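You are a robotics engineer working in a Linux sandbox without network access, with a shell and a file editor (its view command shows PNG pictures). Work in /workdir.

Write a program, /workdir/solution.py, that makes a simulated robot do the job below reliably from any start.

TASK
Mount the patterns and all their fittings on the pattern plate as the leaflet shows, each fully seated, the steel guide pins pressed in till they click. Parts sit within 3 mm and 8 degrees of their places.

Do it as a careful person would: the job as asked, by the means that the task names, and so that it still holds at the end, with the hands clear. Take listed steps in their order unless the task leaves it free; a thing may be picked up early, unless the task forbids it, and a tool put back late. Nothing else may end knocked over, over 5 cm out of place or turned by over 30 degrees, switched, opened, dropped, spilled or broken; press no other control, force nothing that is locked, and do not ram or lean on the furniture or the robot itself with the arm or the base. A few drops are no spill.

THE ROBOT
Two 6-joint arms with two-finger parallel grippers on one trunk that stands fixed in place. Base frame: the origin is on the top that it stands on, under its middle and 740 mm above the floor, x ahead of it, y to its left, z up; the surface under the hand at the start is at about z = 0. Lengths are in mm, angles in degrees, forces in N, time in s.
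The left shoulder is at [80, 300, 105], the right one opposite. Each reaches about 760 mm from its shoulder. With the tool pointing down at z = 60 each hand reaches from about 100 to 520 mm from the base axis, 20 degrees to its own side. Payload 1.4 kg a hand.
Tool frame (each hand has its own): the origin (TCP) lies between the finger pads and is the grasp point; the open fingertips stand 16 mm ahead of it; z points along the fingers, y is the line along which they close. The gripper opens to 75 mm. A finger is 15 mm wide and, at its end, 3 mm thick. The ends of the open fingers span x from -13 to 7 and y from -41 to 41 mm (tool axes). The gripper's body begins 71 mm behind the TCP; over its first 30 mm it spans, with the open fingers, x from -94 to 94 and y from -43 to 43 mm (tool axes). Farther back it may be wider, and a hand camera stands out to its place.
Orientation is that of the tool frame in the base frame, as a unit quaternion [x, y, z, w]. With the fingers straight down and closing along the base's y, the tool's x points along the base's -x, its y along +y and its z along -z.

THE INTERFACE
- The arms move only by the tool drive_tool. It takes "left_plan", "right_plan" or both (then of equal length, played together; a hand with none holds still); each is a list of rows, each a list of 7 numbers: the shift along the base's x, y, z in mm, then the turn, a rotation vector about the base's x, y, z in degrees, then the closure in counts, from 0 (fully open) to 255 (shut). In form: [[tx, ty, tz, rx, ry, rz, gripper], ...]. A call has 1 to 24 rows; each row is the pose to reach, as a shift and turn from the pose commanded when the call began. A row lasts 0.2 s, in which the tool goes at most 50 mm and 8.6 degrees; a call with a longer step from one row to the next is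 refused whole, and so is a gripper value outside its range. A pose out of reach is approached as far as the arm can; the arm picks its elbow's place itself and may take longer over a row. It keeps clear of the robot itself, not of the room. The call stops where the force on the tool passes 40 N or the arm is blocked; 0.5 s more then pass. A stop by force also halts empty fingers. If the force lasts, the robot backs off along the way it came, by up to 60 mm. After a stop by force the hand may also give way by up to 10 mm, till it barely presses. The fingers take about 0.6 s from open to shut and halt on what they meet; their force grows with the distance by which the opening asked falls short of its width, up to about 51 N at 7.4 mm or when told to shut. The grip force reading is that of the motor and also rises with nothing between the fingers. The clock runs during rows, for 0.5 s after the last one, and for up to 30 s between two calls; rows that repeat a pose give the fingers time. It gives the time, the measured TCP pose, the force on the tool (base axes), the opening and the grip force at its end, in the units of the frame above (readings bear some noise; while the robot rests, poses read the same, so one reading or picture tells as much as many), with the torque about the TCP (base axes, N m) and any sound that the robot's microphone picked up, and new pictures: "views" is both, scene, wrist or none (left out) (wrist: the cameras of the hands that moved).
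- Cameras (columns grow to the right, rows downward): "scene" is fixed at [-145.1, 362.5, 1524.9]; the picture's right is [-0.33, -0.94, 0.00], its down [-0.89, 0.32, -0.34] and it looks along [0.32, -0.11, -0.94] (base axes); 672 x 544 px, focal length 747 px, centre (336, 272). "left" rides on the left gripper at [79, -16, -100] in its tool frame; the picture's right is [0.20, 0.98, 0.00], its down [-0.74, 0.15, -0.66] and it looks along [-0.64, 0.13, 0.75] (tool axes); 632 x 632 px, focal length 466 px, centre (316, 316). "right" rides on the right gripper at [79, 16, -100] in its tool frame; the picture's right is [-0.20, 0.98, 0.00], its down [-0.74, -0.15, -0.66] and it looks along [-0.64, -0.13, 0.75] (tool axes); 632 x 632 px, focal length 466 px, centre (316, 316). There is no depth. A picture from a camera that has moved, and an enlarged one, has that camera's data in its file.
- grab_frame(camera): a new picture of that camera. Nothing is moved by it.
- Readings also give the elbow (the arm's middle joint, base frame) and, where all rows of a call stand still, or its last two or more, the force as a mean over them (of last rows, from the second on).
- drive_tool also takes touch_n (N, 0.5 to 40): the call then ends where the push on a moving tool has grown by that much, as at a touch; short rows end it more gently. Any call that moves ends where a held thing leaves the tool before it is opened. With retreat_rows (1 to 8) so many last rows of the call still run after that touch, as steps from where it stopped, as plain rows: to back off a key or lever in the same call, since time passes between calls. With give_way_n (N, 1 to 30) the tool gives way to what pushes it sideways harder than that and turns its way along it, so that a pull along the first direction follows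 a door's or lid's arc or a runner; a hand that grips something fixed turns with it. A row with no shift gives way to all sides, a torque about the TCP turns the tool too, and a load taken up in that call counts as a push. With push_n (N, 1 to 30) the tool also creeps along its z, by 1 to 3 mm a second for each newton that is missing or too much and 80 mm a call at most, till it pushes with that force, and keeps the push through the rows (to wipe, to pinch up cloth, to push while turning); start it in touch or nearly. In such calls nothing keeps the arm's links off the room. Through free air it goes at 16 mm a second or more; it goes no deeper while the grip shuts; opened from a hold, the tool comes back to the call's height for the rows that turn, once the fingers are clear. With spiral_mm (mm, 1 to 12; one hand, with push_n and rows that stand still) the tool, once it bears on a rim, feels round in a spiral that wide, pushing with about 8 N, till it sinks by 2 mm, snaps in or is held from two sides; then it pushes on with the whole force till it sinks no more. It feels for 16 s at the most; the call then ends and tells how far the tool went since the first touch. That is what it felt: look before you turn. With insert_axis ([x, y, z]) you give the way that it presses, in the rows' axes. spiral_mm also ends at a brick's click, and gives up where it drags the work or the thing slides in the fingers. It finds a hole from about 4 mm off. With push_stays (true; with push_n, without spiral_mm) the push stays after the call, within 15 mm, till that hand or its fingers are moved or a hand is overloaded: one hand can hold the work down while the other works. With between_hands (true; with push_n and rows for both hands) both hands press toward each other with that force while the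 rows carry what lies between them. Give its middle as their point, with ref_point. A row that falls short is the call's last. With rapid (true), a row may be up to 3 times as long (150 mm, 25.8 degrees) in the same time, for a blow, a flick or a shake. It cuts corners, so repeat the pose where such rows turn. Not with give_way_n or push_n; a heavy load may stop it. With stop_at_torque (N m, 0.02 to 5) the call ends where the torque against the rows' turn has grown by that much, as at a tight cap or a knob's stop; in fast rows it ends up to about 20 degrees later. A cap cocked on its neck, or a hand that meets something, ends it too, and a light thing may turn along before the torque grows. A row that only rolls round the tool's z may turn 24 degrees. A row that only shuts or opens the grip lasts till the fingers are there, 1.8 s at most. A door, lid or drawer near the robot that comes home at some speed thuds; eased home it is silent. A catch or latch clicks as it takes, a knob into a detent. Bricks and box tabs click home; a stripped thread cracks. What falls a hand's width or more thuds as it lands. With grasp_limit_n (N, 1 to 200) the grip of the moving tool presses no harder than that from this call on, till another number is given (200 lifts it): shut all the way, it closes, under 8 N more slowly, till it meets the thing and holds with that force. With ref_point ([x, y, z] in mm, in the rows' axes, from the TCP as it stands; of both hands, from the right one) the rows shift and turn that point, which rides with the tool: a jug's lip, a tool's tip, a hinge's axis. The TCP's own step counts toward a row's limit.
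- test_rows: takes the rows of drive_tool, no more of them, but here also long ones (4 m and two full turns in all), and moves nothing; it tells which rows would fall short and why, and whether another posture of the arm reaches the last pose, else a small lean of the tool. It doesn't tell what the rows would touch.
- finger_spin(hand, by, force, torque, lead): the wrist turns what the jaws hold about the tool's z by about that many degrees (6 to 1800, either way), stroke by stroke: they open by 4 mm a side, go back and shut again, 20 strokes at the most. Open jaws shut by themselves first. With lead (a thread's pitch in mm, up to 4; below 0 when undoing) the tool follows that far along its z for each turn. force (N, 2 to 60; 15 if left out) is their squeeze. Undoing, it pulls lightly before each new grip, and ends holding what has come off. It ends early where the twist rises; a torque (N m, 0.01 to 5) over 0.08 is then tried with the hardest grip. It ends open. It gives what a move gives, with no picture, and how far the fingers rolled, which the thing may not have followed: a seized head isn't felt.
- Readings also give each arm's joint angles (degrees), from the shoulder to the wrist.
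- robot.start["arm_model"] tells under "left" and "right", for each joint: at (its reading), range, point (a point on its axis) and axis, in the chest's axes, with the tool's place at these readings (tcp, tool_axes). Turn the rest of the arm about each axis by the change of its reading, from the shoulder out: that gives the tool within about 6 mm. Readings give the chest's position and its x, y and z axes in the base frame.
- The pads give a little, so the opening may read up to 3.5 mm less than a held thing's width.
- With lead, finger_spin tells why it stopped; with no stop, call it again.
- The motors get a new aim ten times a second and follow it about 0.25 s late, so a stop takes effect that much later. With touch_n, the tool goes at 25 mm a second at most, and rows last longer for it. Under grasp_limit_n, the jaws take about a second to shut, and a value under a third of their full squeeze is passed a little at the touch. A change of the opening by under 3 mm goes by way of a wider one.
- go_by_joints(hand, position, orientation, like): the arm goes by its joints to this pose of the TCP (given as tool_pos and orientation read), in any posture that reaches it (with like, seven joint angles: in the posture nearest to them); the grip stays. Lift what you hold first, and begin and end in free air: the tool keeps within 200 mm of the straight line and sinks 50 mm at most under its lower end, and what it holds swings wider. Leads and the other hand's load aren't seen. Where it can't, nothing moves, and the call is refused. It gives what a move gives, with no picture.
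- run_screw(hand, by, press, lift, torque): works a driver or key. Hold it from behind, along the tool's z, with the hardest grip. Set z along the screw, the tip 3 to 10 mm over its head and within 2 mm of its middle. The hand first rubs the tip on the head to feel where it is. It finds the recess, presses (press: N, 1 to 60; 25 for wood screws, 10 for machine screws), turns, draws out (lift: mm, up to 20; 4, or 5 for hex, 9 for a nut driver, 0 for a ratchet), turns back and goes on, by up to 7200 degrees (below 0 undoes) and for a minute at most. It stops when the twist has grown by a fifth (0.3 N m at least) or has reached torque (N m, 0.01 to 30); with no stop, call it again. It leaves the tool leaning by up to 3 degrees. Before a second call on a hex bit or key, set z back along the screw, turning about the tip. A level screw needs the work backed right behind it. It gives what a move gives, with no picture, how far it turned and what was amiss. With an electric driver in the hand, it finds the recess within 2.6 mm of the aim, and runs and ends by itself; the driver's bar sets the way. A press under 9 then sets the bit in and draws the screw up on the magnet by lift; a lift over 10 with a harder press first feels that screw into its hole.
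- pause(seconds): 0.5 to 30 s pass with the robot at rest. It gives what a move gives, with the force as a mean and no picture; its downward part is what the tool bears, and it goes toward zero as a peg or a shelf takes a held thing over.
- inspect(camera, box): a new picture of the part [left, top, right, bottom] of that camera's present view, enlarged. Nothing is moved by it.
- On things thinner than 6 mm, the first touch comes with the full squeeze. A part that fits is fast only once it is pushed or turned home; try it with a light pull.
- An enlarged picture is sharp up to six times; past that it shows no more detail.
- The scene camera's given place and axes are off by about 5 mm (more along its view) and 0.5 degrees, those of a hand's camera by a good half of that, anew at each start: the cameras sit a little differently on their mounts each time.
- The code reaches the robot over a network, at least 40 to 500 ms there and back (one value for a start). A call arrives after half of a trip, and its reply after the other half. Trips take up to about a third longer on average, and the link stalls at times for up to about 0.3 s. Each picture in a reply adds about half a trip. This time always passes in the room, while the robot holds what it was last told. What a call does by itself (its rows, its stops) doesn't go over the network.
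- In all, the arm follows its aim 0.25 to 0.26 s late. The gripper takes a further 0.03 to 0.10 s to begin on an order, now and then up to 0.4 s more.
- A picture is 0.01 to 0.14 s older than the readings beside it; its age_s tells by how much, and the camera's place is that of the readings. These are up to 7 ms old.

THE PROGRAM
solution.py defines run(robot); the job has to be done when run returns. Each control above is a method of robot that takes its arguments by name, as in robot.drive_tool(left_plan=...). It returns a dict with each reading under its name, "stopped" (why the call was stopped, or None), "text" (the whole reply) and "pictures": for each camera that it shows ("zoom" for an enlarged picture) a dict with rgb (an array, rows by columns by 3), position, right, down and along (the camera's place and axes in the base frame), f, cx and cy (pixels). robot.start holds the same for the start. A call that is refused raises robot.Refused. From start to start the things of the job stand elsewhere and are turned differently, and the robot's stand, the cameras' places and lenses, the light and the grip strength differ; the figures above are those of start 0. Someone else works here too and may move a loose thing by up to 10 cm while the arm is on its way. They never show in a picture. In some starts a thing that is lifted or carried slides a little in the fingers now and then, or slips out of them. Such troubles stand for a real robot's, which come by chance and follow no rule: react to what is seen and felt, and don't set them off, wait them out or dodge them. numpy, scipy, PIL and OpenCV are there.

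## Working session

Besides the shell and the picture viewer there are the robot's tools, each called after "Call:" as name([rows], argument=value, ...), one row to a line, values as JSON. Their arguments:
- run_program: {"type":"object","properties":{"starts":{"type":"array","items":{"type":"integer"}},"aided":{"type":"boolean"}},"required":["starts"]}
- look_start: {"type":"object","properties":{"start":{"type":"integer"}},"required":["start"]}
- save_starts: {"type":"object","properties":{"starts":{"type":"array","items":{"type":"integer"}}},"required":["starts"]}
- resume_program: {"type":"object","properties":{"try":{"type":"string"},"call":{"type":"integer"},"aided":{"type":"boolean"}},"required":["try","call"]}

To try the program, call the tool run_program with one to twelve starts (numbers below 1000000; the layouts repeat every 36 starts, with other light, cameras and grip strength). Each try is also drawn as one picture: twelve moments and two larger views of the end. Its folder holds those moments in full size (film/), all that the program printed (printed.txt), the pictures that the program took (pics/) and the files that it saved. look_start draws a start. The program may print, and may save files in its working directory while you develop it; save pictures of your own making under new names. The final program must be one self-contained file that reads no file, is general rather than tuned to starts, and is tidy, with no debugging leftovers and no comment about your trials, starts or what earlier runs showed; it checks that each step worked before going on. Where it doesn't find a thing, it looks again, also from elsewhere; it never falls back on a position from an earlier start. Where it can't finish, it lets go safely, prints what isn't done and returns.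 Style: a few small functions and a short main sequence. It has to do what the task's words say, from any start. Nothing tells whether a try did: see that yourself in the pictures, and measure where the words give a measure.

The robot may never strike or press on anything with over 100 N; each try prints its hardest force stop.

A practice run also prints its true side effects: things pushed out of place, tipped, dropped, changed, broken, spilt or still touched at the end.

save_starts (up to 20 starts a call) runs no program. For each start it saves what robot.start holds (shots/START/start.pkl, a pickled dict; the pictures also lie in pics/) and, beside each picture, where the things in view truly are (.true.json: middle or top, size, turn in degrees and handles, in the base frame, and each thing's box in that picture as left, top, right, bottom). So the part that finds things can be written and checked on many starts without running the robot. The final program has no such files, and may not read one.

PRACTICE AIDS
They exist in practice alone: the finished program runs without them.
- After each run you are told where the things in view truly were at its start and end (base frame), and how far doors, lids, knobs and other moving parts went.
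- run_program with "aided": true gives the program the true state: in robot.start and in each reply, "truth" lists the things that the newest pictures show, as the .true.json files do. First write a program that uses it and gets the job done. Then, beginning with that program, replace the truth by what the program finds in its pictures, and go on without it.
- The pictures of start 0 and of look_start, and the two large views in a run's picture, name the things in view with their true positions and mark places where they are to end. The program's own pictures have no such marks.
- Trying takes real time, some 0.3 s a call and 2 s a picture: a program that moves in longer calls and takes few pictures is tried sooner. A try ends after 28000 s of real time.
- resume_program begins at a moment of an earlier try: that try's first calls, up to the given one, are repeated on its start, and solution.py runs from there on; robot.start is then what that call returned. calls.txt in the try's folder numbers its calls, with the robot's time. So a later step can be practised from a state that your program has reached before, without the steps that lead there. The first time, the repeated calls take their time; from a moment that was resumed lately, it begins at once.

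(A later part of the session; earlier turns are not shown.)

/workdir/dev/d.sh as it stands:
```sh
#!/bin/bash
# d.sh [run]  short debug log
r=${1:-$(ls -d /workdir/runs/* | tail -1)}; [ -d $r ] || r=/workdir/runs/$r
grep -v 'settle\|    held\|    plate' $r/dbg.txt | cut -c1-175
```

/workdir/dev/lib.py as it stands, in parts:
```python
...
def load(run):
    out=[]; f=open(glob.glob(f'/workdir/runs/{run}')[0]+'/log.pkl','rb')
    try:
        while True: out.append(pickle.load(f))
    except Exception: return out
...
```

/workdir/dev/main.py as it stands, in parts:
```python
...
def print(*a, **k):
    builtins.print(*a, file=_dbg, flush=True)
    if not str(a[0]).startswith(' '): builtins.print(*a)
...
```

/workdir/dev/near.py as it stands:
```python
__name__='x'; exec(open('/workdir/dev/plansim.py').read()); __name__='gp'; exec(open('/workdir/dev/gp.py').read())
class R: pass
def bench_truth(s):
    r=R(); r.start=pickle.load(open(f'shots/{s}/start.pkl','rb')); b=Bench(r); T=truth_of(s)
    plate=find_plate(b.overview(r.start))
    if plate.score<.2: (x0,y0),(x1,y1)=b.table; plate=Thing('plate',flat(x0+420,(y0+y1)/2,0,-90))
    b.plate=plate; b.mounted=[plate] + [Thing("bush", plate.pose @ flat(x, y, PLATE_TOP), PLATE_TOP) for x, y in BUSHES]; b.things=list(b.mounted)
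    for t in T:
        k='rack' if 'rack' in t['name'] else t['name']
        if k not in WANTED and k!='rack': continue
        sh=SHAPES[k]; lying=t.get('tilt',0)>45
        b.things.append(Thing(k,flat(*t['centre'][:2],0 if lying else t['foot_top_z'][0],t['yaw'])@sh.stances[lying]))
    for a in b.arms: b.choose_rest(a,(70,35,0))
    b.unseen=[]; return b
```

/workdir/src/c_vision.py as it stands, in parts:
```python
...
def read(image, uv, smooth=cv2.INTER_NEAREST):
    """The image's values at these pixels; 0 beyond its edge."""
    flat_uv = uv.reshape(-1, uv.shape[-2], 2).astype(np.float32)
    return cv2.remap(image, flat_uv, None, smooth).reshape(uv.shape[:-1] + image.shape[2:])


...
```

```bash
cd /workdir; cat src/d_arm.py src/e_room.py
```

```text
# -------------------------------------------------------------------- arms

STIFFNESS = np.array([1.4, 1.4, 1.4, 0.175, 0.175, 0.175])  # of the joints, in N m per degree
TREMBLE = np.array([0.5, 1.2, -1.7, 1.1, 0.6, 0.6])  # a swing of the aim that breaks their friction
TUCKED = np.array([0, -20, 85, 70, 0, 0])
FOLDED = np.array([0, -30, 75, 75, 0, 0])
SAFE_FOLD, MOST_FOLD = 163, 188  # between these, the hand may or may not meet its own arm
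WIDE_OPEN = 75
RANDOM = np.random.default_rng(0)


class Failure(Exception):
    """A step did not work; it may be tried again."""


class OutOfReach(Failure):
    """A move ended early, at a joint's limit or close to the robot's own body."""


def camera_pose(picture):
    axes = np.array([picture["right"], picture["down"], picture["along"]]).T
    return pose(picture["position"], Rotation.from_matrix(axes).as_matrix())


def column(x, y, radius, *heights):
    return lathe(*[(radius, z) for z in heights])[::3] + (x, y, 0)


def fold(q):
    """How far the hand is folded back toward its own arm."""
    return q[..., 2] + 0.42 * q[..., 3] + 9 * np.cos(np.radians(q[..., 5]))


class Arm:
    """One arm, with the errors of its foot, its joints and its camera mount as far as they are known."""

    def __init__(self, robot, name):
        self.robot, self.name = robot, name
        self.side = 1 if name == "left" else -1
        self.foot = pose((60, 300 * self.side, 0))
        self.low = np.array([-160 - 12 * self.side, -88, 24, -87, -87, -117])
        self.high = np.array([160 - 12 * self.side, 116, 173, 87, 87, 117])
        self.shunned = []  # joint settings of moves that have not worked
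        model = robot.start["arm_model"][name]
        tool = pose(np.add(model["tcp"], robot.start["chest position"]), np.transpose(model["tool_axes"]))
        self.lens = robot.start["pictures"][name]
        self.mount = twist(untwist(inv(tool) @ camera_pose(self.lens)))
        self.errors = np.zeros(18)
        self.note(robot.start)
        self.aim, self.rest, self.opening = self.q, self.q, WIDE_OPEN
        self.held = None  # the thing in the hand
        self.taken = self.hold = np.eye(4)  # its pose in the tool frame: as it was taken, and as last seen
        self.proof = 0  # on how many points of its outline that rests

    def note(self, reply):
        a, s = reply[self.name + "_joint angles"], self.side
        self.q = np.array([-s * a[0], a[1], a[3], a[4], s * (90 - a[5]), -s * a[6]])
        self.refine(pose(reply[self.name + "_tool_pos"], links(self.q)[3][:3, :3]))
        self.width = reply[self.name + "_grip_width"]
        self.reply = reply

    def refine(self, tool):
        """Work out the joints from a reading of the tool's pose, which is finer than their own."""
        q = joints_for(inv(self.foot) @ tool)
        self.q = self.q if np.isnan(q).any() else q

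    def frames(self, q, errors=None):
        errors = self.errors if errors is None else errors
        return [self.foot @ twist(errors[:6]) @ T for T in links(q + errors[6:12])]

    def tool(self, q=None):
        return self.frames(self.q if q is None else q)[3]

    def camera(self, q, errors=None):
        errors = self.errors if errors is None else errors
        return self.frames(q, errors)[3] @ self.mount @ twist(errors[12:])

    def joints(self, T, spare=3):
        """Joint readings at which the tool is truly at T; NaN where it can't be."""
        q = joints_for(inv(self.foot @ twist(self.errors[:6])) @ T) - self.errors[6:12]
        return np.where((self.leeway(q) > spare).all(-1, keepdims=True), q, np.nan)

    def leeway(self, q):
        """How far each joint is from its limit, then how far the fold is, and the wrist from the foot's axis."""
        wrist = np.sin(np.radians(np.cumsum(q[..., 1:4], -1) - (0, 13.8, 0))) @ (UPPER_ARM, norm(FOREARM), WRIST)
        return np.concatenate([np.minimum(q - self.low, self.high - q), np.stack([MOST_FOLD - fold(q), (wrist - 15) / 3], -1)], -1)

    def strain(self, point):
        """How far a point lies from the middle of the arm's reach."""
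        return 0 if point is None else abs(norm((point - self.foot[:3, 3])[:2]) - 300)

    def above(self, T, height, straight=15):
        """A tool pose over T: straight up at first, then drawn back if the hand leans, and eased if the wrist is at its end."""
        T = pose(T[..., :3, Z] * (1, 1, 0) * -0.6 * max(height - straight, 0) + (0, 0, height)) @ T
        q = np.nan_to_num(joints_for(inv(self.foot @ twist(self.errors[:6])) @ T) - self.errors[6:12])
        ease = np.clip(3 * (q[..., 3] - self.high[3] + 4.5), 0, 0.6 * height)
        return pose(T[..., :3, 3], rot(Z, q[..., 0]) @ rot(Y, -ease) @ rot(Z, -q[..., 0]) @ T[..., :3, :3])

    def may_fold(self, way, spare):
        """Ask the robot whether the arm can go through these joint settings, with its elbow bent a little more."""
        way = way * (0, 1, 1, 1, 1, 1) + (self.aim[0], 0, spare, 0, 0, 0)
        corners = np.array([self.aim, way[0]])
        lead = [corners[0], *(corners - (0, 0, 0, 15, 0, 0) - np.outer(corners[:, 2] > 100, (0, 0, 20, 0, 0, 0))), way[0]]
        rows = np.vstack([blend(lead, np.r_[0.5, np.linspace(1, 2, 15), 2.4, 2.8]), way])
        with suppress(self.robot.Refused):
            return "fall short" not in self.robot.test_rows(**self.rows(rows))["text"]
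        return False

    def rows(self, path):
        closure = np.clip(3.4 * (WIDE_OPEN - self.opening), 0, 255)
        return {self.name + "_plan": np.c_[gap(links(self.aim)[3], links(path)[3]), np.full(len(path), closure)].tolist()}

    def solids(self, q):
        """Rough solids round the arm, for what it hides and what it may bump; all but the last four are its upper arm."""
        upper, fore, wrist, tool = self.frames(q)
        return [*(apply(upper, column(0, 0, 46, z, z + 58)) for z in range(-45, 300, 58)), apply(fore, column(-35, 0, 62, -35, 40, 115, 190, 270)),
                apply(wrist, column(0, 0, 50, -30, 95)), apply(tool, column(-44, 0, 36, -200, -95)),
                apply(tool, column(88, -18 * self.side, 20, -132, -96))]

    def drive(self, path):
        """Send the joints through the path, a row for each entry."""
        for first in range(0, len(path), 24):
            rows = path[first:first + 24]
            try:
                self.note(self.robot.drive_tool(**self.rows(rows)))
            except self.robot.Refused as refusal:
                raise Failure("the robot refused a move") from refusal
            stopped, short = self.reply["stopped"], "out of reach" in self.reply["text"]
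            self.aim = self.q if stopped or short else rows[-1]
            if self.held and (self.width < 6 or "left the tool" in str(stopped)):
                raise Failure("it slipped out of the fingers")
            if short:
                self.back_off(path[:first + 24])
                raise OutOfReach("the hand can't reach there")
            if stopped and "left the tool" not in stopped:
                raise Failure("the arm met something")

    def back_off(self, path):
        """Go back a few rows along a path on which the arm has come to a halt."""
        back = path[:abs(path - self.q).max(1).argmin()][::-1][:4]
        if len(back):
            with suppress(self.robot.Refused):
                self.note(self.robot.drive_tool(**self.rows(np.vstack([(self.q + back[0]) / 2, back]))))
                self.aim = self.q

    def follow(self, *legs, speed=40, rest=2):
        """Run along joint paths one after the other, easing in and out of each."""
        rows, start = [], self.aim
        for leg in legs:
            leg = np.vstack([start, leg])
            dense = blend(leg, np.linspace(0, len(leg) - 1, 200))
            T = links(dense)[3]
            steps = gap(T[:-1], T[1:])
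            loads = [norm(steps[:, :3], axis=1) / speed, norm(steps[:, 3:], axis=1) / 7, abs(np.diff(dense, axis=0)).max(1) / 7]
            effort = np.cumsum(np.r_[0, np.max(loads, 0) + 1e-6])
            ramp = np.arange(int(effort[-1] + 1.2) + (2 if effort[-1] > 1 else 0))
            pace = np.minimum(np.minimum(ramp, ramp[::-1]) + 1, 3)
            rows.append(blend(dense, np.interp(np.cumsum(pace) / pace.sum() * effort[-1], effort, np.arange(200))))
            start = leg[-1]
        self.drive(np.vstack(rows + [start] * rest))

    def line(self, T, shares):
        """Joints on the straight way from the aim to T."""
        here = self.tool(self.aim)
        steps = gap(here, T) * shares[:, None]
        path = self.joints(pose(here[:3, 3] + steps[:, :3], twist(steps)[:, :3, :3] @ here[:3, :3]), 0)
        if np.isnan(path).any():
            raise OutOfReach("the hand can't reach there")
        return path

    def glide(self, *poses):
        """Move the tool straight through some poses."""
        for T in poses:
            self.follow(self.line(T, np.linspace(0.2, 1, 5)), rest=0)

    def withdraw(self):
        """Lift the tool a little: straight up where the arm can, else by folding it."""
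        try:
            self.glide(lifted(self.tool(), 30))
        except Failure:
            self.follow(self.q + (TUCKED - self.q) * (0, 0.12, 0.04, 0.06, 0, 0))

    def creep(self, T, moving=3, strong=2, fading=10):
        """Move the tool to T over some rows, with a tremble that is strong at first and then fades."""
        rows = np.arange(strong + fading)
        swing = (-1) ** rows * np.interp(rows, (strong, rows[-1]), (1, 0))
        for size in (1, 0.5, 0.2):
            with suppress(OutOfReach):
                return self.drive(self.line(T, np.minimum((rows + 1) / moving, 1)) + np.outer(size * swing, TREMBLE))
        raise OutOfReach("the hand can't reach there")

    def settle(self, T, tolerance, tries=3):
        """Creep to T in free air, and learn from where the arm comes to rest how far it sags."""
        for _ in range(tries):
            self.creep(T)
            miss = gap(self.tool(), T)
            print("      settle", miss)  #DBG
            self.aim = self.aim + (self.q - self.aim) * (0.9 if norm(miss[:3]) > 2 else 0.6)
            if norm(miss[:3] * (1, 1, 0.7)) < tolerance:
                return

    def pressing(self, T, point, force):
        """The aim with which the tool, held up at T, presses straight down at a point."""
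        q = self.joints(T, 0)
        levers = (apply(self.tool(q + 0.01 * np.eye(6)) @ inv(T), [point])[:, 0, Z] - point[Z]) / np.radians(10)
        return self.tool(q - force * levers / STIFFNESS)

    def grip(self, opening):
        self.opening = opening
        self.drive(np.array([self.aim] * 2))

    def blank_view(self, q):
        """What the open hand's camera would have before it with these joints, but for the picture."""
        view = View(self.lens, self.camera(q))
        view.paint(view.open, apply(self.tool(q), gripper_solids(WIDE_OPEN)), 0)
        return view

    def look(self, others=()):
        """A picture of the hand's camera, in which the robot itself is masked."""
        picture = self.robot.grab_frame(camera=self.name)["pictures"][self.name]
        self.refine(camera_pose(picture) @ inv(self.mount))
        view = View(picture, self.camera(self.q))
        view.arm, view.q = self, self.q
        if self.held:
            self.held.pose = self.tool() @ self.hold
        view.paint(view.open, apply(self.tool(), gripper_solids(self.width)), 0, 3)
        view.paint(view.open, self.solids(self.q)[:-4] + list(others), 0)
        return view


def blend(path, at):
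    """Points of a path at fractional indices."""
    return np.stack([np.interp(at, np.arange(len(path)), values) for values in np.transpose(path)], -1)


# --------------------------------------------------------------- obstacles

MAP_CORNER, MAP_SIZE = np.array([-400, -1000]), (2000, 1400)
MAST = [column(0, 0, 55, 0, 50), column(0, 0, 42, 50, 130)] + [column(-20 * k, 0, 32, 100 + 54 * k, 170 + 60 * k) for k in range(11)]
FEET = [column(60, y, *size) for y in (300, -300) for size in ((38, 0, 60), (48, 60, 150))]
SOLES = [slab(box(60, y, 72, 200), 2) for y in (300, -300)]


def surface(solid, step):
    """Points on the sides of a solid that is given as two rectangles."""
    rings = []
    for share in np.linspace(0, 1, 2 + int(norm(solid[0] - solid[1], axis=1).min() / step)):
        ring = (solid[0] + share * (solid[1] - solid[0]))[[0, 1, 3, 2]]
        rings += [ring, between(ring, *along(ring, step))]
    return np.vstack(rings)


def gripper_probes(opening):
    """Points on the fingertips, and on the rest of the gripper."""
    solids = gripper_solids(opening)
    underside = np.insert(grid((-90, 0, 15), (-40, 40, 16)), 2, -59, 1)
    return np.vstack([surface(s, 5) for s in solids[[0, 2]]]), np.vstack([surface(s, 14) for s in solids[[1, 3, 4]]] + [underside])


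class Room:
    """The heights of all that stands on the table, and of the underside of what hangs over it."""

    def __init__(self, solids, hanging=()):
        self.solids = sorted(solids, key=lambda s: s[:, Z].max())
        self.hanging, self.maps = sorted(hanging, key=lambda s: -s[:, Z].min()), {}

    def levels(self, margin, rise):
        if (margin, rise) not in self.maps:
            floor, ceiling = self.maps[margin, rise] = [np.full(MAP_SIZE, z, np.int16) for z in (min(rise, 8), 5000)]
            marks = [(floor, s, s[:, Z].max() + rise + 0.99) for s in self.solids] + [(ceiling, s, s[:, Z].min() - margin) for s in self.hanging]
            for levels, solid, z in marks:
                corners = np.round((solid[hull(solid[:, :2]), :2] - MAP_CORNER) * 4).astype(np.int32)
                cv2.fillConvexPoly(levels, corners, int(z), shift=2)
                cv2.polylines(levels, [corners], True, int(z), int(2 * margin), shift=2)
        return self.maps[margin, rise]

    def headroom(self, points, margin, rise):
        """How far each set of points is from coming too near: by a margin to the sides, or by a rise above anything."""
        cells = (np.nan_to_num(points[..., :2]) - MAP_CORNER + 0.5).astype(int).clip(0, (MAP_SIZE[1] - 1, MAP_SIZE[0] - 1))
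        floor, ceiling = (levels[cells[..., Y], cells[..., X]] for levels in self.levels(margin, rise))
        return np.minimum(points[..., Z] - floor, ceiling - points[..., Z]).min(-1)

    def clear(self, points, margin, rise=None):
        return self.headroom(points, margin, margin if rise is None else rise) >= 0

    def admits(self, arm, q, opening, margin, load=None, rise=None):
        """For each set of joints, whether the arm and its load (points in the tool frame) keep the margin."""
        good = ~np.isnan(q).any(-1)
        tips, rest = gripper_probes(opening)
        for points, extra, above_all in ((tips, 0, rise), (load, 0, rise), (rest, 2, None)):
            if points is not None and good.any():
                good[good] = self.clear(apply(arm.tool(q[good]), points), margin + extra, above_all)
        if good.any():
            good[good] = self.clear(np.concatenate(arm.solids(q[good])[-4:], -2), margin + 2)
        return good


def routes(arm, start, goal):
    """Joint paths from start to goal, the low ones first and then ever higher and wider ones."""
    def raised(q, share):
        return q + share * (TUCKED - q) * (0, 1, 1, 1, 0.5, 0)

    yield [goal]
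    ends = arm.tool(np.array([start, goal]))
    for rise in (0, 20, 45, 80):
        yield [*arm.joints(lifted(ends, ends[:, Z, 3].max() + rise - ends[:, Z, 3])), goal]
    for share in (0.1, 0.2, 0.35, 0.6, 1):
        yield [raised((start + goal) / 2, share), goal]
        yield [raised(start, share), raised(goal, share), goal]
    for _ in range(40):
        yield [raised(q, RANDOM.uniform(0.1, 1)) + RANDOM.normal(0, (8, 8, 8, 8, 20, 20)) for q in (start, goal)] + [goal]


def find_route(arm, room, goal, load=None):
    """The corners of a path that keeps well clear of everything once it has left its ends."""
    for margin, leeway in ((16, 5), (8, 5), (3, 5), (8, 30), (8, 70)):
        for route in routes(arm, arm.q, goal):
            corners = np.vstack([arm.q, route])
            if not (arm.leeway(corners[1:-1]) > 0).all() or (fold(corners[1:-1]) > SAFE_FOLD).any():
                continue
            lengths = np.r_[0, np.cumsum(abs(np.diff(corners, axis=0)) @ (9, 8, 6, 4, 3, 1.5) + 1)]
            path = blend(corners, np.interp(np.arange(0, lengths[-1], 18), lengths, np.arange(len(corners))))
            if fold(path).max() > max(SAFE_FOLD, *fold(corners)) + 0.5:
                continue
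            place = arm.tool(path)[:, :3, 3]
            gone, left = norm(place - place[0], axis=1), norm(place - place[-1], axis=1)
            checked = ((gone > leeway) | (place[:, Z] < place[0, Z] - 5)) & (left > 5)
            near = np.minimum(gone, left) < 30
            if room.admits(arm, path[checked & ~near], arm.opening, margin, load).all() \
                    and room.admits(arm, path[checked & near], arm.opening, 2, load).all():
                return corners[1:]
    raise Failure("no free way for the arm")
```

```bash
cd /workdir; dev/d.sh 041_start13 | grep -n -B14 -A2 "FAILURE 613\|FAILURE 647\|FAILURE 682" | cut -c1-220; sed -n 600,614p runs/041_start13/calls.txt | cut -c1-300
```

```text
138-      low 0.0 [ 1.6 -0.7  5.1]
139-      rub 3.5 2.1 [ 1.9 -0.9  5.2]
140-      rub -3.5 1.4 [ 0.7 -1.3  5.1]
141-      rub 1.5 0.7 [ 1.5 -1.1  5.1]
142-      rub 0 0.0 [ 1.7 -0.6  5.2]
143-      rub 3.5 2.2 [ 1.7 -0.1  5.2]
144-      rub -3.5 1.4 [ 0.6 -0.4  1. ]
145-      rub 1.5 0.7 [1.  1.2 0.2]
146-      rub 0 0.0 [ 0.7  0.2 -0.5]
147-     pressed [ 0.5 -0.  -0.6  0.1 -0.2  0.1]
148-   peck 569 20 (0, 0) 31 [ 0.5 -0.  -0.6  0.1 -0.2  0.1] [1.3, -0.5, 0.0]
149-   check 577 gate block [ 0.   0.2 -0.2 -0.3 -0.4  0.4] 0.2 16 0
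150-  gate block [ 137. -255.    9.] up 1.0 left c16.6 w26.0 tilt 45 pad [ 3. -0. 13.] final False [305. -17.] call 608 q [-74.  47.  69.  36.  35.  42.]
151-    take [0.6 1.  2.1 0.  0.  0.7] 0.98 [-2.6 -2.1  0.   0.   0.  -2.2]
152:FAILURE 613 gate block the hand can't reach there
153-  gate block [ 134. -257.    9.] up 1.0 left c19.8 w26.0 tilt 45 pad [ 3. -0. 13.] final False [ 157. -111.] call 642 q [-74.  49.  66.  39.  36.  45.]
154-    take [1.2 1.9 3.1 0.1 0.1 1.4] 0.98 [ 0.7  1.   0.   0.   0.  -0.6]
155:FAILURE 647 gate block the hand can't reach there
156-  gate block [ 135. -256.    9.] up 1.0 left c20.7 w26.0 tilt 40 pad [ 3. -0. 13.] final False [374. 509.] call 677 q [-75.  52.  58.  47.  32.  46.]
157-    take [ 0.4  0.8  0.8 -0.  -0.1  0.3] 0.95 [-1.2 -3.6  0.   0.   0.   2.4]
158:FAILURE 682 gate block the hand can't reach there
159-  gate block [ 133. -260.    9.] up 1.0 left c26.0 w26.0 tilt 45 pad [ 3. -0. 13.] final False [309. -51.] call 709 q [-74.  48.  66.  37.  35.  42.]
160-    take [ 1.1  1.7  2.7 -0.  -0.   1.1] 0.97 [ 0.6  3.   0.   0.   0.  -1.3]
600 1182.0 s test_rows
601 1182.2 s test_rows
602 1182.3 s test_rows
603 1182.5 s test_rows
604 1182.8 s test_rows
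605 1183.0 s test_rows
606 1183.2 s test_rows
607 1183.4 s test_rows
608 1183.6 s test_rows
609 1192.6 s drive_tool
610 1192.8 s grab_frame
611 1195.4 s drive_tool
612 1195.6 s grab_frame
613 1197.2 s drive_tool
614 1198.5 s drive_tool
```

```bash
cd /workdir; cat dev/lib.py dev/tap.py dev/main.py dev/why.py dev/plansnap.py
```

```text
import glob,pickle,sys,time,os,json
for f in sorted(glob.glob('/workdir/src/*.py')): exec(compile(open(f).read(),f,'exec'))
np.set_printoptions(precision=2,suppress=True,linewidth=200)
def cam_of(p):
    U,_,V=np.linalg.svd(np.array([p['right'],p['down'],p['along']]).T); return pose(p['position'],U@V)
def show(view,things=(),gamma=.7,col=(0,255,255),s=1):
    im=(255*(view.rgb/255).clip(0,1)**gamma).astype(np.uint8); im[view.open==0]//=2
    im=cv2.resize(im,None,fx=s,fy=s,interpolation=cv2.INTER_CUBIC)
    for t in things:
        e=(plate_edges if t.kind=='plate' else part_edges)(view,t)
        for q in view.project(apply(t.pose,e.points)):
            if abs(q).max()<3000: cv2.circle(im,(int(((q[0]+.5)*s-.5)*8),int(((q[1]+.5)*s-.5)*8)),6,col,-1,cv2.LINE_AA,3)
    return im
def sheet(ims,cols=3,out='/workdir/v/a.png',scale=1):
    ims=[cv2.resize(i,None,fx=scale,fy=scale,interpolation=cv2.INTER_AREA) for i in ims]
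    h=max(i.shape[0] for i in ims); w=max(i.shape[1] for i in ims)
    ims=[np.pad(i,((0,h-i.shape[0]),(0,w-i.shape[1]),(0,0))) for i in ims]; ims+=[ims[0]*0]*(-len(ims)%cols)
    cv2.imwrite(out,np.vstack([np.hstack(ims[i:i+cols]) for i in range(0,len(ims),cols)])[...,::-1])
def load(run):
    out=[]; f=open(glob.glob(f'/workdir/runs/{run}')[0]+'/log.pkl','rb')
    try:
        while True: out.append(pickle.load(f))
    except Exception: return out
def pic(p): return {**p,'rgb':cv2.imdecode(p['rgb'],cv2.IMREAD_COLOR)} if p['rgb'].ndim<3 else p
class Fake:
    Refused=Exception
    def __init__(s,L): s.start=dict(L[0][3]); s.start['pictures']={k:pic(p) for k,p in s.start['pictures'].items()}
def views_of(L,b,errors=True):
    """yield (n, view) for hand pictures, replaying the readings"""
    for n,name,kw,rep in L[1:]:
        if 'left_tool_pos' in rep:
            for a in b.arms: a.note(rep)
        if name=='grab_frame' and kw['camera']!='scene':
            a=b.arms[kw['camera']=='right']; p=pic(rep['pictures'][kw['camera']])
            class R: grab_frame=staticmethod(lambda camera:{'pictures':{camera:p}})
            a.robot=R; v=b.look(a); v.n=n; yield v
def scene_of(L,k=-1):
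    p=pic([r['pictures']['scene'] for _,_,_,r in L if 'scene' in r['pictures']][k]); return View(p,cam_of(p))
def survey_of(run):
    L=load(run); b=Bench(Fake(L)); e,P=pickle.load(open(f'/workdir/runs/{run}/cal.pkl','rb'))
    for a,x in zip(b.arms,e): a.errors=x
    b.plate=Thing('plate',P); return b,list(views_of(L,b))
def truth_of(s):
    out={}
    for f in glob.glob(f'/workdir/shots/{s}/pics/*.true.json'):
        for t in json.load(open(f))['things']: out[t['name'],tuple(t['centre'])]=t
    return list(out.values())
def fits_of(run):
    L={n:rep for n,_,_,rep in load(run)}; f=open(glob.glob(f'/workdir/runs/{run}')[0]+'/fits.pkl','rb')
    while True:
        try: d=pickle.load(f)
        except Exception: return
        n=d['n']
        while not L[n]['pictures']: n-=1
        d['view']=View(pic(next(iter(L[n]['pictures'].values()))),d['camera']); d['view'].open=cv2.imdecode(d['open'],0)
        T=[Thing(*t) for t in d['all']]; d['things']=[T[i] for i in d['things']]; d['others']=[T[i] for i in d['others']]
        yield d
def overlay(d,move=None,s=1,zoom=None):
    move=d['move'] if move is None else move; v=d['view']; T=[replace(t,pose=move@t.pose) for t in d['things']]
    im=show(v,T,s=s)
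    if zoom:
        c=v.project(d['axes'][None,:3,3] if d['axes'] is not None else T[0].middle[None])[0].clip(zoom,632-zoom).astype(int)
        im=im[(c[1]-zoom)*s:(c[1]+zoom)*s,(c[0]-zoom)*s:(c[0]+zoom)*s].copy()
    cv2.putText(im,f"{d['n']} {d['who']} {d['share']:.2f}",(3,16),0,.6,(255,255,0),2); return im
def bench_of(path):
    g=dict(globals()); src=open('/workdir/dev/main.py').read(); exec(src[src.index('def restore'):src.index('def begin')],g)
    return g['restore'](None,pickle.load(open('/workdir/runs/'+path,'rb')))
def view_file(b,arm,path):
    p=json.load(open(path+'.json')); p['rgb']=cv2.imread(path+'.png')[...,::-1]
    class R: grab_frame=staticmethod(lambda camera:{'pictures':{camera:p}})
    arm.robot=R; return b.look(arm)
def resurvey(run,last=None):
    """bench, calibrated anew from the logged pictures, and the survey's views"""
    L=load(run); b=Bench(Fake(L))
    if last is None:
        snaps=sorted(int(f.split('_')[-1][:-4]) for f in glob.glob(f'/workdir/runs/{run}/snap_*.pkl')); last=snaps[0] if snaps else len(L)
    L=[x for x in L if x[0]<=last]
    b.plate=max((find_plate(scene_of(L,k)) for k in (0,-1)),key=lambda p:p.score); leaf=inv(b.plate.pose)@b.leaflet.pose
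    for a in b.arms: b.choose_rest(a,(70,35,0))
    V=[]; cnt=Counter()
    for v in views_of(L,b):
        V.append(v); cnt[v.arm]+=1
        if cnt[v.arm]<=10:
            s=sight_plate(v,b.plate,11 if sum(x.arm is v.arm for x in b.sightings)<4 else 5)
            if s: b.sightings.append(s); adjust(b.arms,b.plate,b.sightings)
    b.leaflet.pose=b.plate.pose@leaf
    for v in V: v.camera=v.arm.camera(v.q)
    b.mounted=[b.plate]+[Thing("bush", b.plate.pose @ flat(x, y, PLATE_TOP), PLATE_TOP) for x, y in BUSHES]
    b.things=b.mounted+find_rack(b,V); return b,V


class Tap:
    """dev only: logs calls and replies"""
    def __init__(s, robot):
        s.r = robot; s.start = robot.start; s.Refused = robot.Refused; s.n = 0; s.last = robot.start
        s.f = open('log.pkl', 'wb'); s.dump('start', {}, robot.start)
    def dump(s, name, kw, r):
        import pickle
        r = dict(r); r['pictures'] = {k: {**p, 'rgb': cv2.imencode('.png', p['rgb'])[1]} for k, p in (r.get('pictures') or {}).items()}
        pickle.dump((s.n, name, kw, r), s.f); s.f.flush()
    def __getattr__(s, name):
        def call(**kw):
            s.n += 1
            r = getattr(s.r, name)(**kw); s.dump(name, kw, r)
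            if r.get('stopped'): print('   [stopped]', s.n, r['stopped'])
            return r
        return call

RESUME = None
def snapshot(b, k):
    import pickle
    r = b.robot; b.robot = None
    for a in b.arms: a.robot = None; a.reply = {x: y for x, y in a.reply.items() if x != 'pictures'}
    import io
    class P(pickle.Pickler):
        def reducer_override(s, o):
            return NotImplemented
        def persistent_id(s, o):
            return o.__name__ if isinstance(o, type) and o.__name__ in ('Bench', 'Arm', 'Thing', 'Sighting') else None
    import copyreg
    def plain(o): return dict(o.__dict__)
    T = list(dict.fromkeys(b.things + b.mounted))
    d = dict(k=k, arms=[{x: y for x, y in a.__dict__.items() if x not in ('lens', 'held', 'robot')} for a in b.arms], things=[plain(t) for t in T],
             mounted=[T.index(t) for t in b.mounted], table=b.table, leaflet=plain(b.leaflet), lens=[{**a.lens, 'rgb': a.lens['rgb'].shape} for a in b.arms])
    pickle.dump(d, open(f'snap_{r.n}.pkl', 'wb'))
    b.robot = r
    for a in b.arms: a.robot = r
def restore(robot, d):
    b = Bench.__new__(Bench); b.robot = robot; b.arms = []
    for x, lens in zip(d['arms'], d['lens']):
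        a = Arm.__new__(Arm); a.__dict__.update(x); a.robot = robot; a.held = None; a.taken = np.eye(4); a.proof = 0; a.shunned = []; a.low[2] = 24; a.high[3] = 87; a.lens = {**lens, 'rgb': np.zeros(lens['rgb'], np.uint8)}; b.arms.append(a)
    b.things = [Thing(**t) for t in d['things']]; b.mounted = [b.things[i] for i in d['mounted']]; b.plate = b.mounted[0]
    b.table, b.leaflet, b.unseen, b.sightings = d['table'], Thing(**d['leaflet']), [], []
    b.last_seen = {}
    return b
def begin(robot):
    import pickle, base64, time
    np.set_printoptions(precision=1, suppress=True, linewidth=200)
    robot = Tap(robot)
    if RESUME:
        d = pickle.loads(base64.b64decode(RESUME[1])); robot.n = RESUME[0]
        return restore(robot, d), d['k']
    b = Bench(robot); survey(b); print('survey', robot.n, round(time.process_time()), b.missing(), [(t.kind, round(float(t.score), 2)) for t in b.loose() if t.score < .7])
    return b, 0
import builtins
_dbg = open('dbg.txt', 'w')
def print(*a, **k):
    builtins.print(*a, file=_dbg, flush=True)
    if not str(a[0]).startswith(' '): builtins.print(*a)
_fit, _fits = fit, open('fits.pkl', 'wb')
def fit(view, things, sigma, reach, axes=None, others=()):
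    import pickle, sys
    found = _fit(view, things, sigma, reach, axes, others)
    who = sys._getframe(1).f_code.co_name
    if who == 'best_fit': return found
    if hasattr(view, 'arm') and who not in ('sight_plate', '<listcomp>', 'confirm'):
        T = list(dict.fromkeys(list(things) + list(others)))
        pickle.dump(dict(n=view.arm.robot.n, who=who, camera=view.camera, open=cv2.imencode('.png', view.open)[1], all=[(t.kind, t.pose, t.floor) for t in T],
                         things=[T.index(t) for t in things], others=[T.index(t) for t in others], sigma=sigma, reach=reach, axes=axes, move=found.move, share=found.share), _fits); _fits.flush()
    return found
_best = best_fit
def best_fit(view, thing, starts, sigma, reach, axes=None, others=()):
    import pickle, sys
    found = _best(view, thing, starts, sigma, reach, axes, others)
    if hasattr(view, 'arm'):
        T = list(dict.fromkeys([thing] + list(others)))
        pickle.dump(dict(n=view.arm.robot.n, who=sys._getframe(1).f_code.co_name, camera=view.camera, open=cv2.imencode('.png', view.open)[1], all=[(t.kind, t.pose, t.floor) for t in T],
                         things=[0], others=[T.index(t) for t in others], sigma=sigma, reach=reach, axes=axes, move=found.move, share=found.share), _fits); _fits.flush()
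    return found
exec(open('/workdir/dev/lib.py').read())
def why(b,t,T=None,arms=None):
    T=t.pose if T is None else T
    G=grasps(t.kind)
    for arm in arms or b.arms:
        room=b.room(arm,t); tools=T@G.tools
        ok=(abs(tools[:,Z,Y])<.55)&(tools[:,Z,Z]<-.5); out=[('all',len(ok)),('dir',ok.sum())]
        q0=arm.joints(tools,-90); out.append(('ik',(ok&~np.isnan(q0[:,0])).sum()))
        lee=np.nan_to_num(arm.leeway(q0),nan=-99); k=np.argsort(-np.where(ok,lee.min(1),-99))[:3]
        for h in (0,15,hover_height(replace(t,pose=T))):
            q=arm.joints(arm.above(tools,h),3); ok&=~np.isnan(q[:,0]); out.append((f'h{h}',ok.sum()))
        q=arm.joints(tools,3); pre=ok.copy()
        for name,pick in (('tips',0),('rest',1)):
            for o in set(G.openings):
                m=ok&(G.openings==o)
                if m.any(): ok[m]=room.clear(apply(arm.tool(q[m]),gripper_probes(o)[pick]),2+2*pick,1 if pick==0 else None)
            out.append((name,ok.sum()))
        if ok.any(): ok[ok]=room.clear(np.concatenate(arm.solids(q[ok])[-4:],-2),4)
        out.append(('arm',ok.sum())); out.append(('fold',(ok&(fold(q)<SAFE_FOLD)).sum()))
        print(arm.name,' '.join(f'{a}={n}' for a,n in out))
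        if lee.min(1)[k[0]]>-20:
            for i in k: print('   best leeway',q0[i].round(),lee[i].round(),'pad',apply(G.holds[i],[PAD])[0].round(),'lean',np.degrees(np.arccos(-tools[i,Z,Z])).round(),G.askew[i])
        for i in np.flatnonzero(pre)[:0]: print(q[i].round())
exec(open('/workdir/dev/near.py').read())
for snap in sys.argv[1:]:
    b=bench_of(snap); print('==',snap)
    for t in b.loose():
        if t.kind=='core print': t.pose=flat(*t.middle[:2],t.corners[:,2].min())
    b.things=[t for t in b.things if t.kind in ('plate','bush','rack') or t not in b.mounted]; b.mounted=b.mounted[:3]
    simulate(b)
```

```bash
cd /workdir; cat > /tmp/a.py <<'E'
exec(open('/workdir/dev/lib.py').read())
L=load('041_start13')
for n,name,kw,r in L:
    if n in (611,613,614,647,682): print(n,name,r['text'][:900],'\n', np.round(kw.get('left_plan',[[0]])[-1],1))
L=load('041_start22')
for n,name,kw,r in L:
    if n in (188,187): print(n,name,r['text'][:900],'\n')
E
python3 /tmp/a.py; dev/d.sh 041_start22 | grep -B12 -A3 "FAILURE 188"
```

```text
611 drive_tool clock: 1195.4
left_tool_pos: [150.4, -230.8, 67.0]
left_orientation: [0.824, 0.421, -0.349, 0.146]
left_wrist_force: [0.4, 0.0, 0.2]
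left_mean force: [0.53, -1.0, 1.28]
left_wrist_torque: [0.0, 0.02, -0.02]
left_grip_width: 75.0
left_finger_force: 0.1
left_joint angles: [72.5, 44.4, 0.0, 62.0, 46.0, 53.7, -44.2]
left_elbow: [122.5, 103.5, 293.8]
right_tool_pos: [229.1, -417.1, 396.7]
right_orientation: [0.262, 0.823, -0.155, 0.479]
right_wrist_force: [0.3, 1.2, -0.5]
right_mean force: [0.06, -0.13, 0.01]
right_wrist_torque: [-0.02, -0.01, 0.0]
right_grip_width: 74.9
right_finger_force: 0.0
right_joint angles: [-33.4, -29.3, 0.0, 73.4, 75.4, 91.7, 0.8]
right_elbow: [-30.4, -238.2, 337.9]
left joints allow a turn about the tool's z of: [70.0, -170.0]
chest position: [-0.0, -0.1, 105.2]
chest axes: [[1.0, 0.0, 0.0], [0.0, 1.0, 0.0], [0.0, 0.0, 1.0]] 
 [-16.4 -21.1 -50.    0.   -0.1  -0.6   0. ]
613 drive_tool clock: 1197.2
left_tool_pos: [147.2, -232.7, 55.6]
left_orientation: [0.825, 0.421, -0.348, 0.144]
left_wrist_force: [0.2, -0.3, 1.0]
left_wrist_torque: [0.02, -0.02, 0.0]
left_grip_width: 39.9
left_finger_force: 0.2
left_joint angles: [72.9, 45.0, 0.0, 63.5, 44.0, 53.9, -44.0]
left_elbow: [122.5, 102.1, 293.2]
left hand out of reach, approached as far as the arm can: row 1 (row 1: the arm would meet the robot's body; short by 14.0 mm and 0.0 degrees)
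right_tool_pos: [229.1, -417.1, 396.7]
right_orientation: [0.262, 0.823, -0.155, 0.479]
right_wrist_force: [-0.6, -0.5, 0.3]
right_wrist_torque: [0.02, 0.05, 0.0]
right_grip_width: 74.9
right_finger_force: 0.1
right_joint angles: [-33.4, -29.3, 0.0, 73.4, 75.4, 91.7, 0.8]
right_elbow: [-30.4, -238.2, 337.9]
left joints allow a turn about the tool's z of: [70.0, -170.0]
chest position: [-0.0, -0.1, 105.2]
chest axes: [[1.0, 0.0, 0.0], [0.0,  
 [ -4.9  -5.5 -22.8   0.    0.   -0.9 119. ]
614 drive_tool clock: 1198.5
left_tool_pos: [147.3, -232.4, 54.7]
left_orientation: [0.826, 0.422, -0.347, 0.143]
left_wrist_force: [-0.3, 2.3, -1.4]
left_mean force: [-1.38, 3.46, -0.25]
left_wrist_torque: [0.01, 0.0, -0.03]
left_grip_width: 53.8
left_finger_force: 0.1
left_joint angles: [72.9, 45.2, 0.0, 63.3, 44.2, 53.9, -44.0]
left_elbow: [122.1, 101.6, 291.3]
right_tool_pos: [229.1, -417.1, 396.7]
right_orientation: [0.262, 0.823, -0.155, 0.479]
right_wrist_force: [-1.0, -0.7, 0.0]
right_mean force: [0.17, -0.07, 0.19]
right_wrist_torque: [-0.02, 0.01, 0.02]
right_grip_width: 74.9
right_finger_force: 0.1
right_joint angles: [-33.4, -29.3, 0.0, 73.4, 75.4, 91.7, 0.8]
right_elbow: [-30.4, -238.2, 337.9]
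left joints allow a turn about the tool's z of: [70.0, -170.0]
chest position: [-0.0, -0.1, 105.2]
chest axes: [[1.0, 0.0, 0.0], [0.0, 1.0, 0.0], [0.0, 0.0, 1.0]] 
 [ 0.   0.   0.   0.   0.   0.  71.7]
647 drive_tool clock: 1217.2
left_tool_pos: [147.7, -233.7, 48.4]
left_orientation: [0.827, 0.417, -0.35, 0.138]
left_wrist_force: [0.6, 0.6, 0.8]
left_wrist_torque: [0.0, -0.01, 0.0]
left_grip_width: 40.0
left_finger_force: 0.0
left_joint angles: [72.8, 46.4, 0.0, 62.6, 44.4, 53.3, -44.8]
left_elbow: [122.5, 98.2, 288.9]
left hand out of reach, approached as far as the arm can: row 1 (row 1: the arm would meet the robot's body; short by 9.0 mm and 0.0 degrees)
right_tool_pos: [229.1, -417.1, 396.7]
right_orientation: [0.262, 0.823, -0.155, 0.479]
right_wrist_force: [0.1, -0.1, 0.9]
right_wrist_torque: [-0.01, 0.0, 0.01]
right_grip_width: 74.9
right_finger_force: 0.0
right_joint angles: [-33.4, -29.3, 0.0, 73.4, 75.4, 91.7, 0.8]
right_elbow: [-30.4, -238.2, 337.9]
left joints allow a turn about the tool's z of: [70.0, -170.0]
chest position: [-0.0, -0.1, 105.2]
chest axes: [[1.0, 0.0, 0.0], [0.0, 1.0,  
 [ -6.3  -3.9 -21.9   0.1   0.    0.1 119. ]
682 drive_tool clock: 1238.4
left_tool_pos: [148.3, -230.8, 51.0]
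left_orientation: [0.833, 0.446, -0.302, 0.128]
left_wrist_force: [-0.1, 1.1, -0.5]
left_wrist_torque: [0.0, 0.01, -0.02]
left_grip_width: 39.7
left_finger_force: 0.1
left_joint angles: [74.3, 47.8, 0.0, 57.4, 50.3, 59.7, -42.6]
left_elbow: [119.9, 91.3, 281.5]
left hand out of reach, approached as far as the arm can: row 1 (row 1: the arm would meet the robot's body; short by 18.0 mm and 1.0 degrees)
right_tool_pos: [229.1, -417.1, 396.7]
right_orientation: [0.262, 0.823, -0.155, 0.479]
right_wrist_force: [-0.8, -0.3, 0.8]
right_wrist_torque: [0.02, 0.0, -0.04]
right_grip_width: 74.9
right_finger_force: 0.0
right_joint angles: [-33.4, -29.3, 0.0, 73.4, 75.4, 91.7, 0.8]
right_elbow: [-30.4, -238.2, 337.9]
left joints allow a turn about the tool's z of: [70.0, -160.0]
chest position: [-0.0, -0.1, 105.2]
chest axes: [[1.0, 0.0, 0.0], [0.0, 
 [ -9.1 -12.2 -24.   -0.   -0.   -2.3 119. ]
187 drive_tool clock: 395.1
left_tool_pos: [347.6, -34.4, 48.5]
left_orientation: [-0.515, 0.853, 0.052, 0.062]
left_wrist_force: [-1.3, 0.5, -1.0]
left_wrist_torque: [0.02, 0.01, 0.0]
left_grip_width: 32.8
left_finger_force: 53.0
left_joint angles: [47.1, 40.8, 0.0, 65.6, 78.0, 98.2, 109.6]
left_elbow: [190.5, 157.8, 306.4]
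right_tool_pos: [130.8, -493.8, 393.7]
right_orientation: [0.5, 0.707, -0.291, 0.407]
right_wrist_force: [0.7, 0.1, -2.0]
right_wrist_torque: [-0.02, -0.04, -0.02]
right_grip_width: 74.7
right_finger_force: 0.0
right_joint angles: [-68.8, -29.2, 0.0, 73.7, 75.6, 91.7, 0.7]
right_elbow: [19.1, -196.5, 334.1]
left joints allow a turn about the tool's z of: [60.0, 0.0]
chest position: [-0.2, -0.1, 105.1]
chest axes: [[1.0, 0.0, 0.0], [0.0, 1.0, 0.0], [0.0, 0.0, 1.0]] 

188 grab_frame taken 

    grip 17.3 18.0 [ 0.5  0.  -0.6 -0.2  0.   0.1] [-0.8, -0.7, 0.7]
      slide [ 3.8  1.3  5.8  3.8 -4.   0.1]
      slide [ 3.5 -0.3  6.1  4.7 -3.9 -0.2]
      slide [ 3.9 -0.6  3.3  0.  -2.7 -0.2]
      slide [-0.7 -1.   2.8  0.  -2.2 -0.2]
      low 0.0 [-0.6  0.1  0.6]
     pressed [-0.3  0.5 -0.3  0.3  0.1 -0.1]
   peck 159 6 (0, 0) 6 [-0.3  0.5 -0.3  0.3  0.1 -0.1] [1.9, -0.1, 0.4]
   check 165 runner bar [-0.6  0.  -0.   0.1  0.5 -0. ] 1.1 125 0
  runner bar [471. 331.  11.] up 1.0 left c6.4 w34.0 tilt 10 pad [54.  0. 13.] final True [348. -85.] call 168 q [ 5. 47. 60. 63.  5. 22.]
    take [-2.4 -2.4  2.1  0.1 -0.4 -0.2] 0.93 [0. 0. 0. 0. 0. 0.]
    grip 32.8 34.0 [-0.4 -0.   1.3  0.1 -0.3 -0.3] [1.6, 0.2, 0.5]
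FAILURE 188 runner bar the hand can't reach there
      down 0 [ 0.9 -1.   3.7 -0.2  0.   0.1] [-1.3, 0.8, -0.6]
  runner bar [379. 162.  12.] up 1.0 left c2.0 w18.0 tilt 10 pad [20. -0. 13.] final True [348. -85.] call 199 q [-21.  21. 102.  58.  12.  97.]
    take [-0.  -0.  -0.2  0.5 -0.1 -0. ] 0.75 [ 0.9 -2.   0.   0.   0.   0.4]
```

```bash
cd /workdir; ls runs/041_start13/snap* runs/041_start20/snap* | tr '\n' ' ' | sed 's/runs\/041_start//g'; cat src/f_survey.py
```

```text
13/snap_1011.pkl 13/snap_1069.pkl 13/snap_1079.pkl 13/snap_1264.pkl 13/snap_176.pkl 13/snap_237.pkl 13/snap_282.pkl 13/snap_314.pkl 13/snap_346.pkl 13/snap_379.pkl 13/snap_452.pkl 13/snap_492.pkl 13/snap_526.pkl 13/snap_577.pkl 13/snap_749.pkl 13/snap_780.pkl 13/snap_817.pkl 13/snap_858.pkl 13/snap_889.pkl 13/snap_920.pkl 13/snap_951.pkl 13/snap_97.pkl 20/snap_1142.pkl 20/snap_1182.pkl 20/snap_138.pkl 20/snap_1419.pkl 20/snap_1445.pkl 20/snap_2260.pkl 20/snap_290.pkl 20/snap_326.pkl 20/snap_363.pkl 20/snap_414.pkl 20/snap_450.pkl 20/snap_511.pkl 20/snap_551.pkl 20/snap_590.pkl 20/snap_639.pkl 20/snap_696.pkl 20/snap_728.pkl 20/snap_779.pkl 20/snap_817.pkl 20/snap_849.pkl 20/snap_887.pkl 20/snap_916.pkl 

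# ---------------------------------------------------- calibration and survey

ARM_DOUBT = np.array([8, 8, 4, 1, 1, 2, 0.01, 3, 3, 3, 3, 3, 2.5, 2.5, 4, 0.4, 0.4, 0.4])
UNSEEN = [slab(box(290, 0, 900, 1900), 100)]


@dataclass
class Sighting:
    arm: Arm
    q: np.ndarray
    local: np.ndarray  # the plate's pose in the camera's frame
    weight: np.ndarray


def adjust(arms, plate, sightings):
    """Find the arms' errors and the plate's place that explain all sightings best."""
    q, weights = np.array([s.q for s in sightings]), np.array([s.weight for s in sightings])
    measured, doubt = inv([s.local for s in sightings]), np.r_[ARM_DOUBT, ARM_DOUBT, 30, 30, 10]

    def misfit(x):
        cameras = np.zeros((len(q), 4, 4))
        for k, arm in enumerate(arms):
            own = [s.arm is arm for s in sightings]
            cameras[own] = arm.camera(q[own], x[18 * k:18 * k + 18])
        errors = untwist(measured @ inv(cameras) @ plate.pose @ flat(*x[36:38], 0, x[38]))
        return np.r_[(weights @ errors[..., None]).ravel(), x / doubt]

    start = np.r_[arms[0].errors, arms[1].errors, 0, 0, 0]
    x = least_squares(misfit, start, x_scale=doubt, loss="soft_l1", f_scale=2.5, max_nfev=12).x
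    arms[0].errors, arms[1].errors = x[:18], x[18:36]
    plate.pose = plate.pose @ flat(*x[36:38], 0, x[38])


class Bench:
    """The robot and all that is known of what stands before it."""

    def __init__(self, robot):
        self.robot = robot
        self.arms = [Arm(robot, "left"), Arm(robot, "right")]
        self.plate, self.things, self.mounted, self.sightings, self.unseen = None, [], [], [], UNSEEN
        self.last_seen, first = {}, self.overview(robot.start)
        self.table, self.leaflet = find_table(first), find_leaflet(first)

    def overview(self, reply=None):
        picture = (reply or self.robot.grab_frame(camera="scene"))["pictures"]["scene"]
        return View(picture, camera_pose(picture))

    def walls(self):
        """Walls and other furniture may begin a little beyond the table's far edge and ends."""
        (_, right), (back, left) = self.table
        return [slab(box(x, y, length, width), 2000) for x, y, length, width in
                ((back + 190, 0, 400, 3000), (300, max(left + 100, 430) + 500, 2000, 1000), (300, min(right - 100, -430) - 500, 2000, 1000))]

    def missing(self):
        return WANTED - Counter(thing.kind for thing in self.things)

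    def lacking(self):
        return WANTED - Counter(thing.kind for thing in self.mounted)

    def parts(self):
        return [thing for thing in self.things if thing.kind not in ("plate", "rack")]

    def loose(self):
        return [thing for thing in self.things if thing.kind in WANTED and thing not in self.mounted]

    def forget(self, thing, point):
        """Strike a thing from the list; it is to be sought round the point."""
        self.things.remove(thing)
        self.last_seen[thing.kind] = point * (1, 1, 0)

    def level(self, point):
        """The height of what lies under a point; None where no part can be."""
        low, high = self.table
        if (point[:2] < low - 40).any() or (point[:2] > high + 40).any() or min(norm(point[:2] - a.foot[:2, 3]) for a in self.arms) < 50:
            return None
        boards = [thing for thing in self.things if thing not in self.parts()]
        return PLATE_TOP * any((abs(apply(inv(t.pose), [point])[0]) < t.shape.corners.max(0))[:2].all() for t in boards)

    def other(self, arm):
        return self.arms[arm is self.arms[0]]

    def room(self, arm=None, without=None):
        """All that an arm must keep clear of, the other arm at its rest included."""
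        standing = [solid for thing in self.things if thing is not without for solid in thing.solids]
        idle = self.other(arm).solids(self.other(arm).rest) if arm else []
        return Room(MAST + FEET + SOLES + self.walls() + self.leaflet.solids + self.unseen + standing, idle)

    def travel(self, arm, goal, room=None):
        """Bring an arm to a joint setting, with the other one out of its way."""
        if goal is not arm.rest:
            self.park(self.other(arm))
        load = arm.held and apply(arm.hold, arm.held.shape.probes)
        arm.follow(find_route(arm, room or self.room(arm, arm.held), goal, load))

    def park(self, arm):
        if abs(arm.rest - arm.q).max() > 8:
            self.travel(arm, arm.rest)

    def choose_rest(self, arm, swings):
        """Let the arm rest folded up, swung outward by the first of these angles for which there is room."""
        options = FOLDED + np.outer(swings, (arm.side, 0, 0, 0, 0, 0))
        arm.rest = options[np.append(Room(self.walls()).admits(arm, options[:-1], WIDE_OPEN, 25), True).argmax()]

    def look(self, arm):
        idle = self.other(arm)
        return arm.look(MAST + FEET + idle.solids(idle.q))


def viewpoints(arm, room, targets, near, far, count=8000):
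    """Joint settings in free air from which the hand's camera looks at one of the targets."""
    distance, heading, dip, roll, aside = RANDOM.uniform((near, 0, 35, 0, -12), (far, 360, 88, 360, 12), (count, 5)).T
    sight = pose(RANDOM.choice(targets, count), rot(Z, heading) @ rot(Y, 90 + dip) @ rot(Z, roll))
    cameras = sight @ pose(np.outer(distance, (0, 0, -1)), rot(Y, aside) @ rot(X, -16))
    q = arm.joints(cameras @ inv(arm.mount @ twist(arm.errors[12:])))
    q = q[(abs(q[:, 0]) < 120) & (q[:, 1] > -40) & (q[:, 2] > 38) & (q[:, 3] > -20) & (abs(q[:, 4]) < 70) & (fold(q) < SAFE_FOLD)]
    return q[room.admits(arm, q, WIDE_OPEN, 25)]


def sees(view, cameras, points, border_px):
    """For each pose of a view's camera and each point, the distance at which it is seen; else infinity."""
    mask = cv2.erode(view.open, np.ones((2 * border_px, 2 * border_px)), borderValue=0)
    local = apply(inv(cameras), points)
    distance = norm(local, axis=-1)
    steep = cameras[..., None, Z, 3] - points[:, Z] > 0.42 * distance
    return np.where((read(mask, view.pixels(local)) > 0) & (local[..., Z] > 60) & steep, distance, np.inf)


def clarity(view, cameras, points):
    return np.clip((700 - sees(view, cameras, points, 20)) / 250, 0, 1)


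def tour(start, stops):
    """The stops in an order that keeps the moves short."""
    stops = list(stops)
    while stops:
        start = stops.pop(int(np.argmin([norm((stop - start) * (2, 1, 1, 1, 1, 1)) for stop in stops])))
        yield start


def sight_plate(view, plate, swing):
    """Fit the plate in a view whose camera may be turned by up to swing degrees from where it is thought."""
    turns = grid(*[(-swing, swing, swing / 8)] * 2, (-swing, swing, swing / 3))
    poses = view.camera @ twist(np.c_[0 * turns, turns]) @ inv(view.camera) @ plate.pose
    rough = Thing("plate", poses[recess_match(view, poses).argmax()])
    found = fit(view, [rough], (20, 20, 20, 4, 4, 4), 16, rough.pose)
    if found.share < 0.6 or found.count < 150:
        return None
    local = inv(view.camera) @ found.move @ rough.pose
    unsteady = untwist(inv(local) @ twist(np.diag([0.25] * 3 + [0.05] * 3)) @ local)
    return Sighting(view.arm, view.q, local, np.linalg.cholesky(inv(4 * found.spread + unsteady.T @ unsteady)).T)


def views_from(bench, arm, room, stops):
    """A view from each of the stops that the arm can get to."""
    for q in stops:
        try:
            bench.travel(arm, q, room)
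        except Failure:
            continue
        yield bench.look(arm)


def calibrate(bench, arm, count=10):
    """Look at the plate from many postures, and learn from that where the arm truly is."""
    room, done, views = bench.room(arm), [], []
    edge = apply(bench.plate.pose, RECESS_EDGE[::10])
    stops = viewpoints(arm, room, edge, 200, 520, 24000)
    distance = sees(arm.blank_view(arm.q), arm.camera(stops), edge, 40)
    worth = (350 / np.maximum(distance, 350)).mean(1)
    stops = stops[np.argsort(-worth)[:len(stops) // 3]]
    chosen = [stops[0]]
    while len(chosen) < count:
        chosen.append(stops[norm((stops[:, None] - chosen) * (1.5, 1.5, 1, 1, 0.7, 0.5), axis=2).min(1).argmax()])
    for view in views_from(bench, arm, room, tour(chosen[0], chosen)):
        views.append(view)
        seen = sight_plate(view, bench.plate, 11 if len(done) < 4 else 5)
        if seen:
            done.append(seen)
            adjust(bench.arms, bench.plate, bench.sightings + done)
    bench.sightings += done
    for view in views:
        view.camera = arm.camera(view.q)
    return views


def sweep(bench, arm, places, times, earlier=(), limit=12):
    """Views that, with the earlier ones, show each of the places several times and from different sides."""
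    room, wanted, chosen = bench.room(arm), np.full(len(places), float(times)), []
    for view in earlier:
        wanted = np.maximum(wanted - clarity(view, view.camera, places), 0)
    stops = viewpoints(arm, room, places[wanted >= np.median(wanted)], 260, 520, 12000)
    if not len(stops):
        return []
    cameras = arm.camera(stops)
    worth = clarity(arm.blank_view(arm.q), cameras, places)
    while len(chosen) < limit:
        gain = np.minimum(worth, wanted) @ wanted ** 2
        best = gain.argmax()
        if gain[best] < 0.01 * len(places):
            break
        chosen.append(stops[best])
        wanted = np.maximum(wanted - worth[best], 0)
        worth *= np.clip(norm(cameras[:, :3, 3] - cameras[best, :3, 3], axis=1) / 120, 0, 1)[:, None] ** 0.3
    return list(views_from(bench, arm, room, tour(arm.q, chosen)))


def territory(bench, arm):
    """Places on the table that this arm is to search."""
    low, high = bench.table
    places = np.insert(grid((low[X] + 20, high[X] - 60, 30), (low[Y] + 40, high[Y] - 40, 30)), 2, 20, 1)
    own, other = (norm(places[:, :2] - a.foot[:2, 3], axis=1) for a in (arm, bench.other(arm)))
    return places[(own > 70) & (own < 740) & (own < other + 60)]
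```

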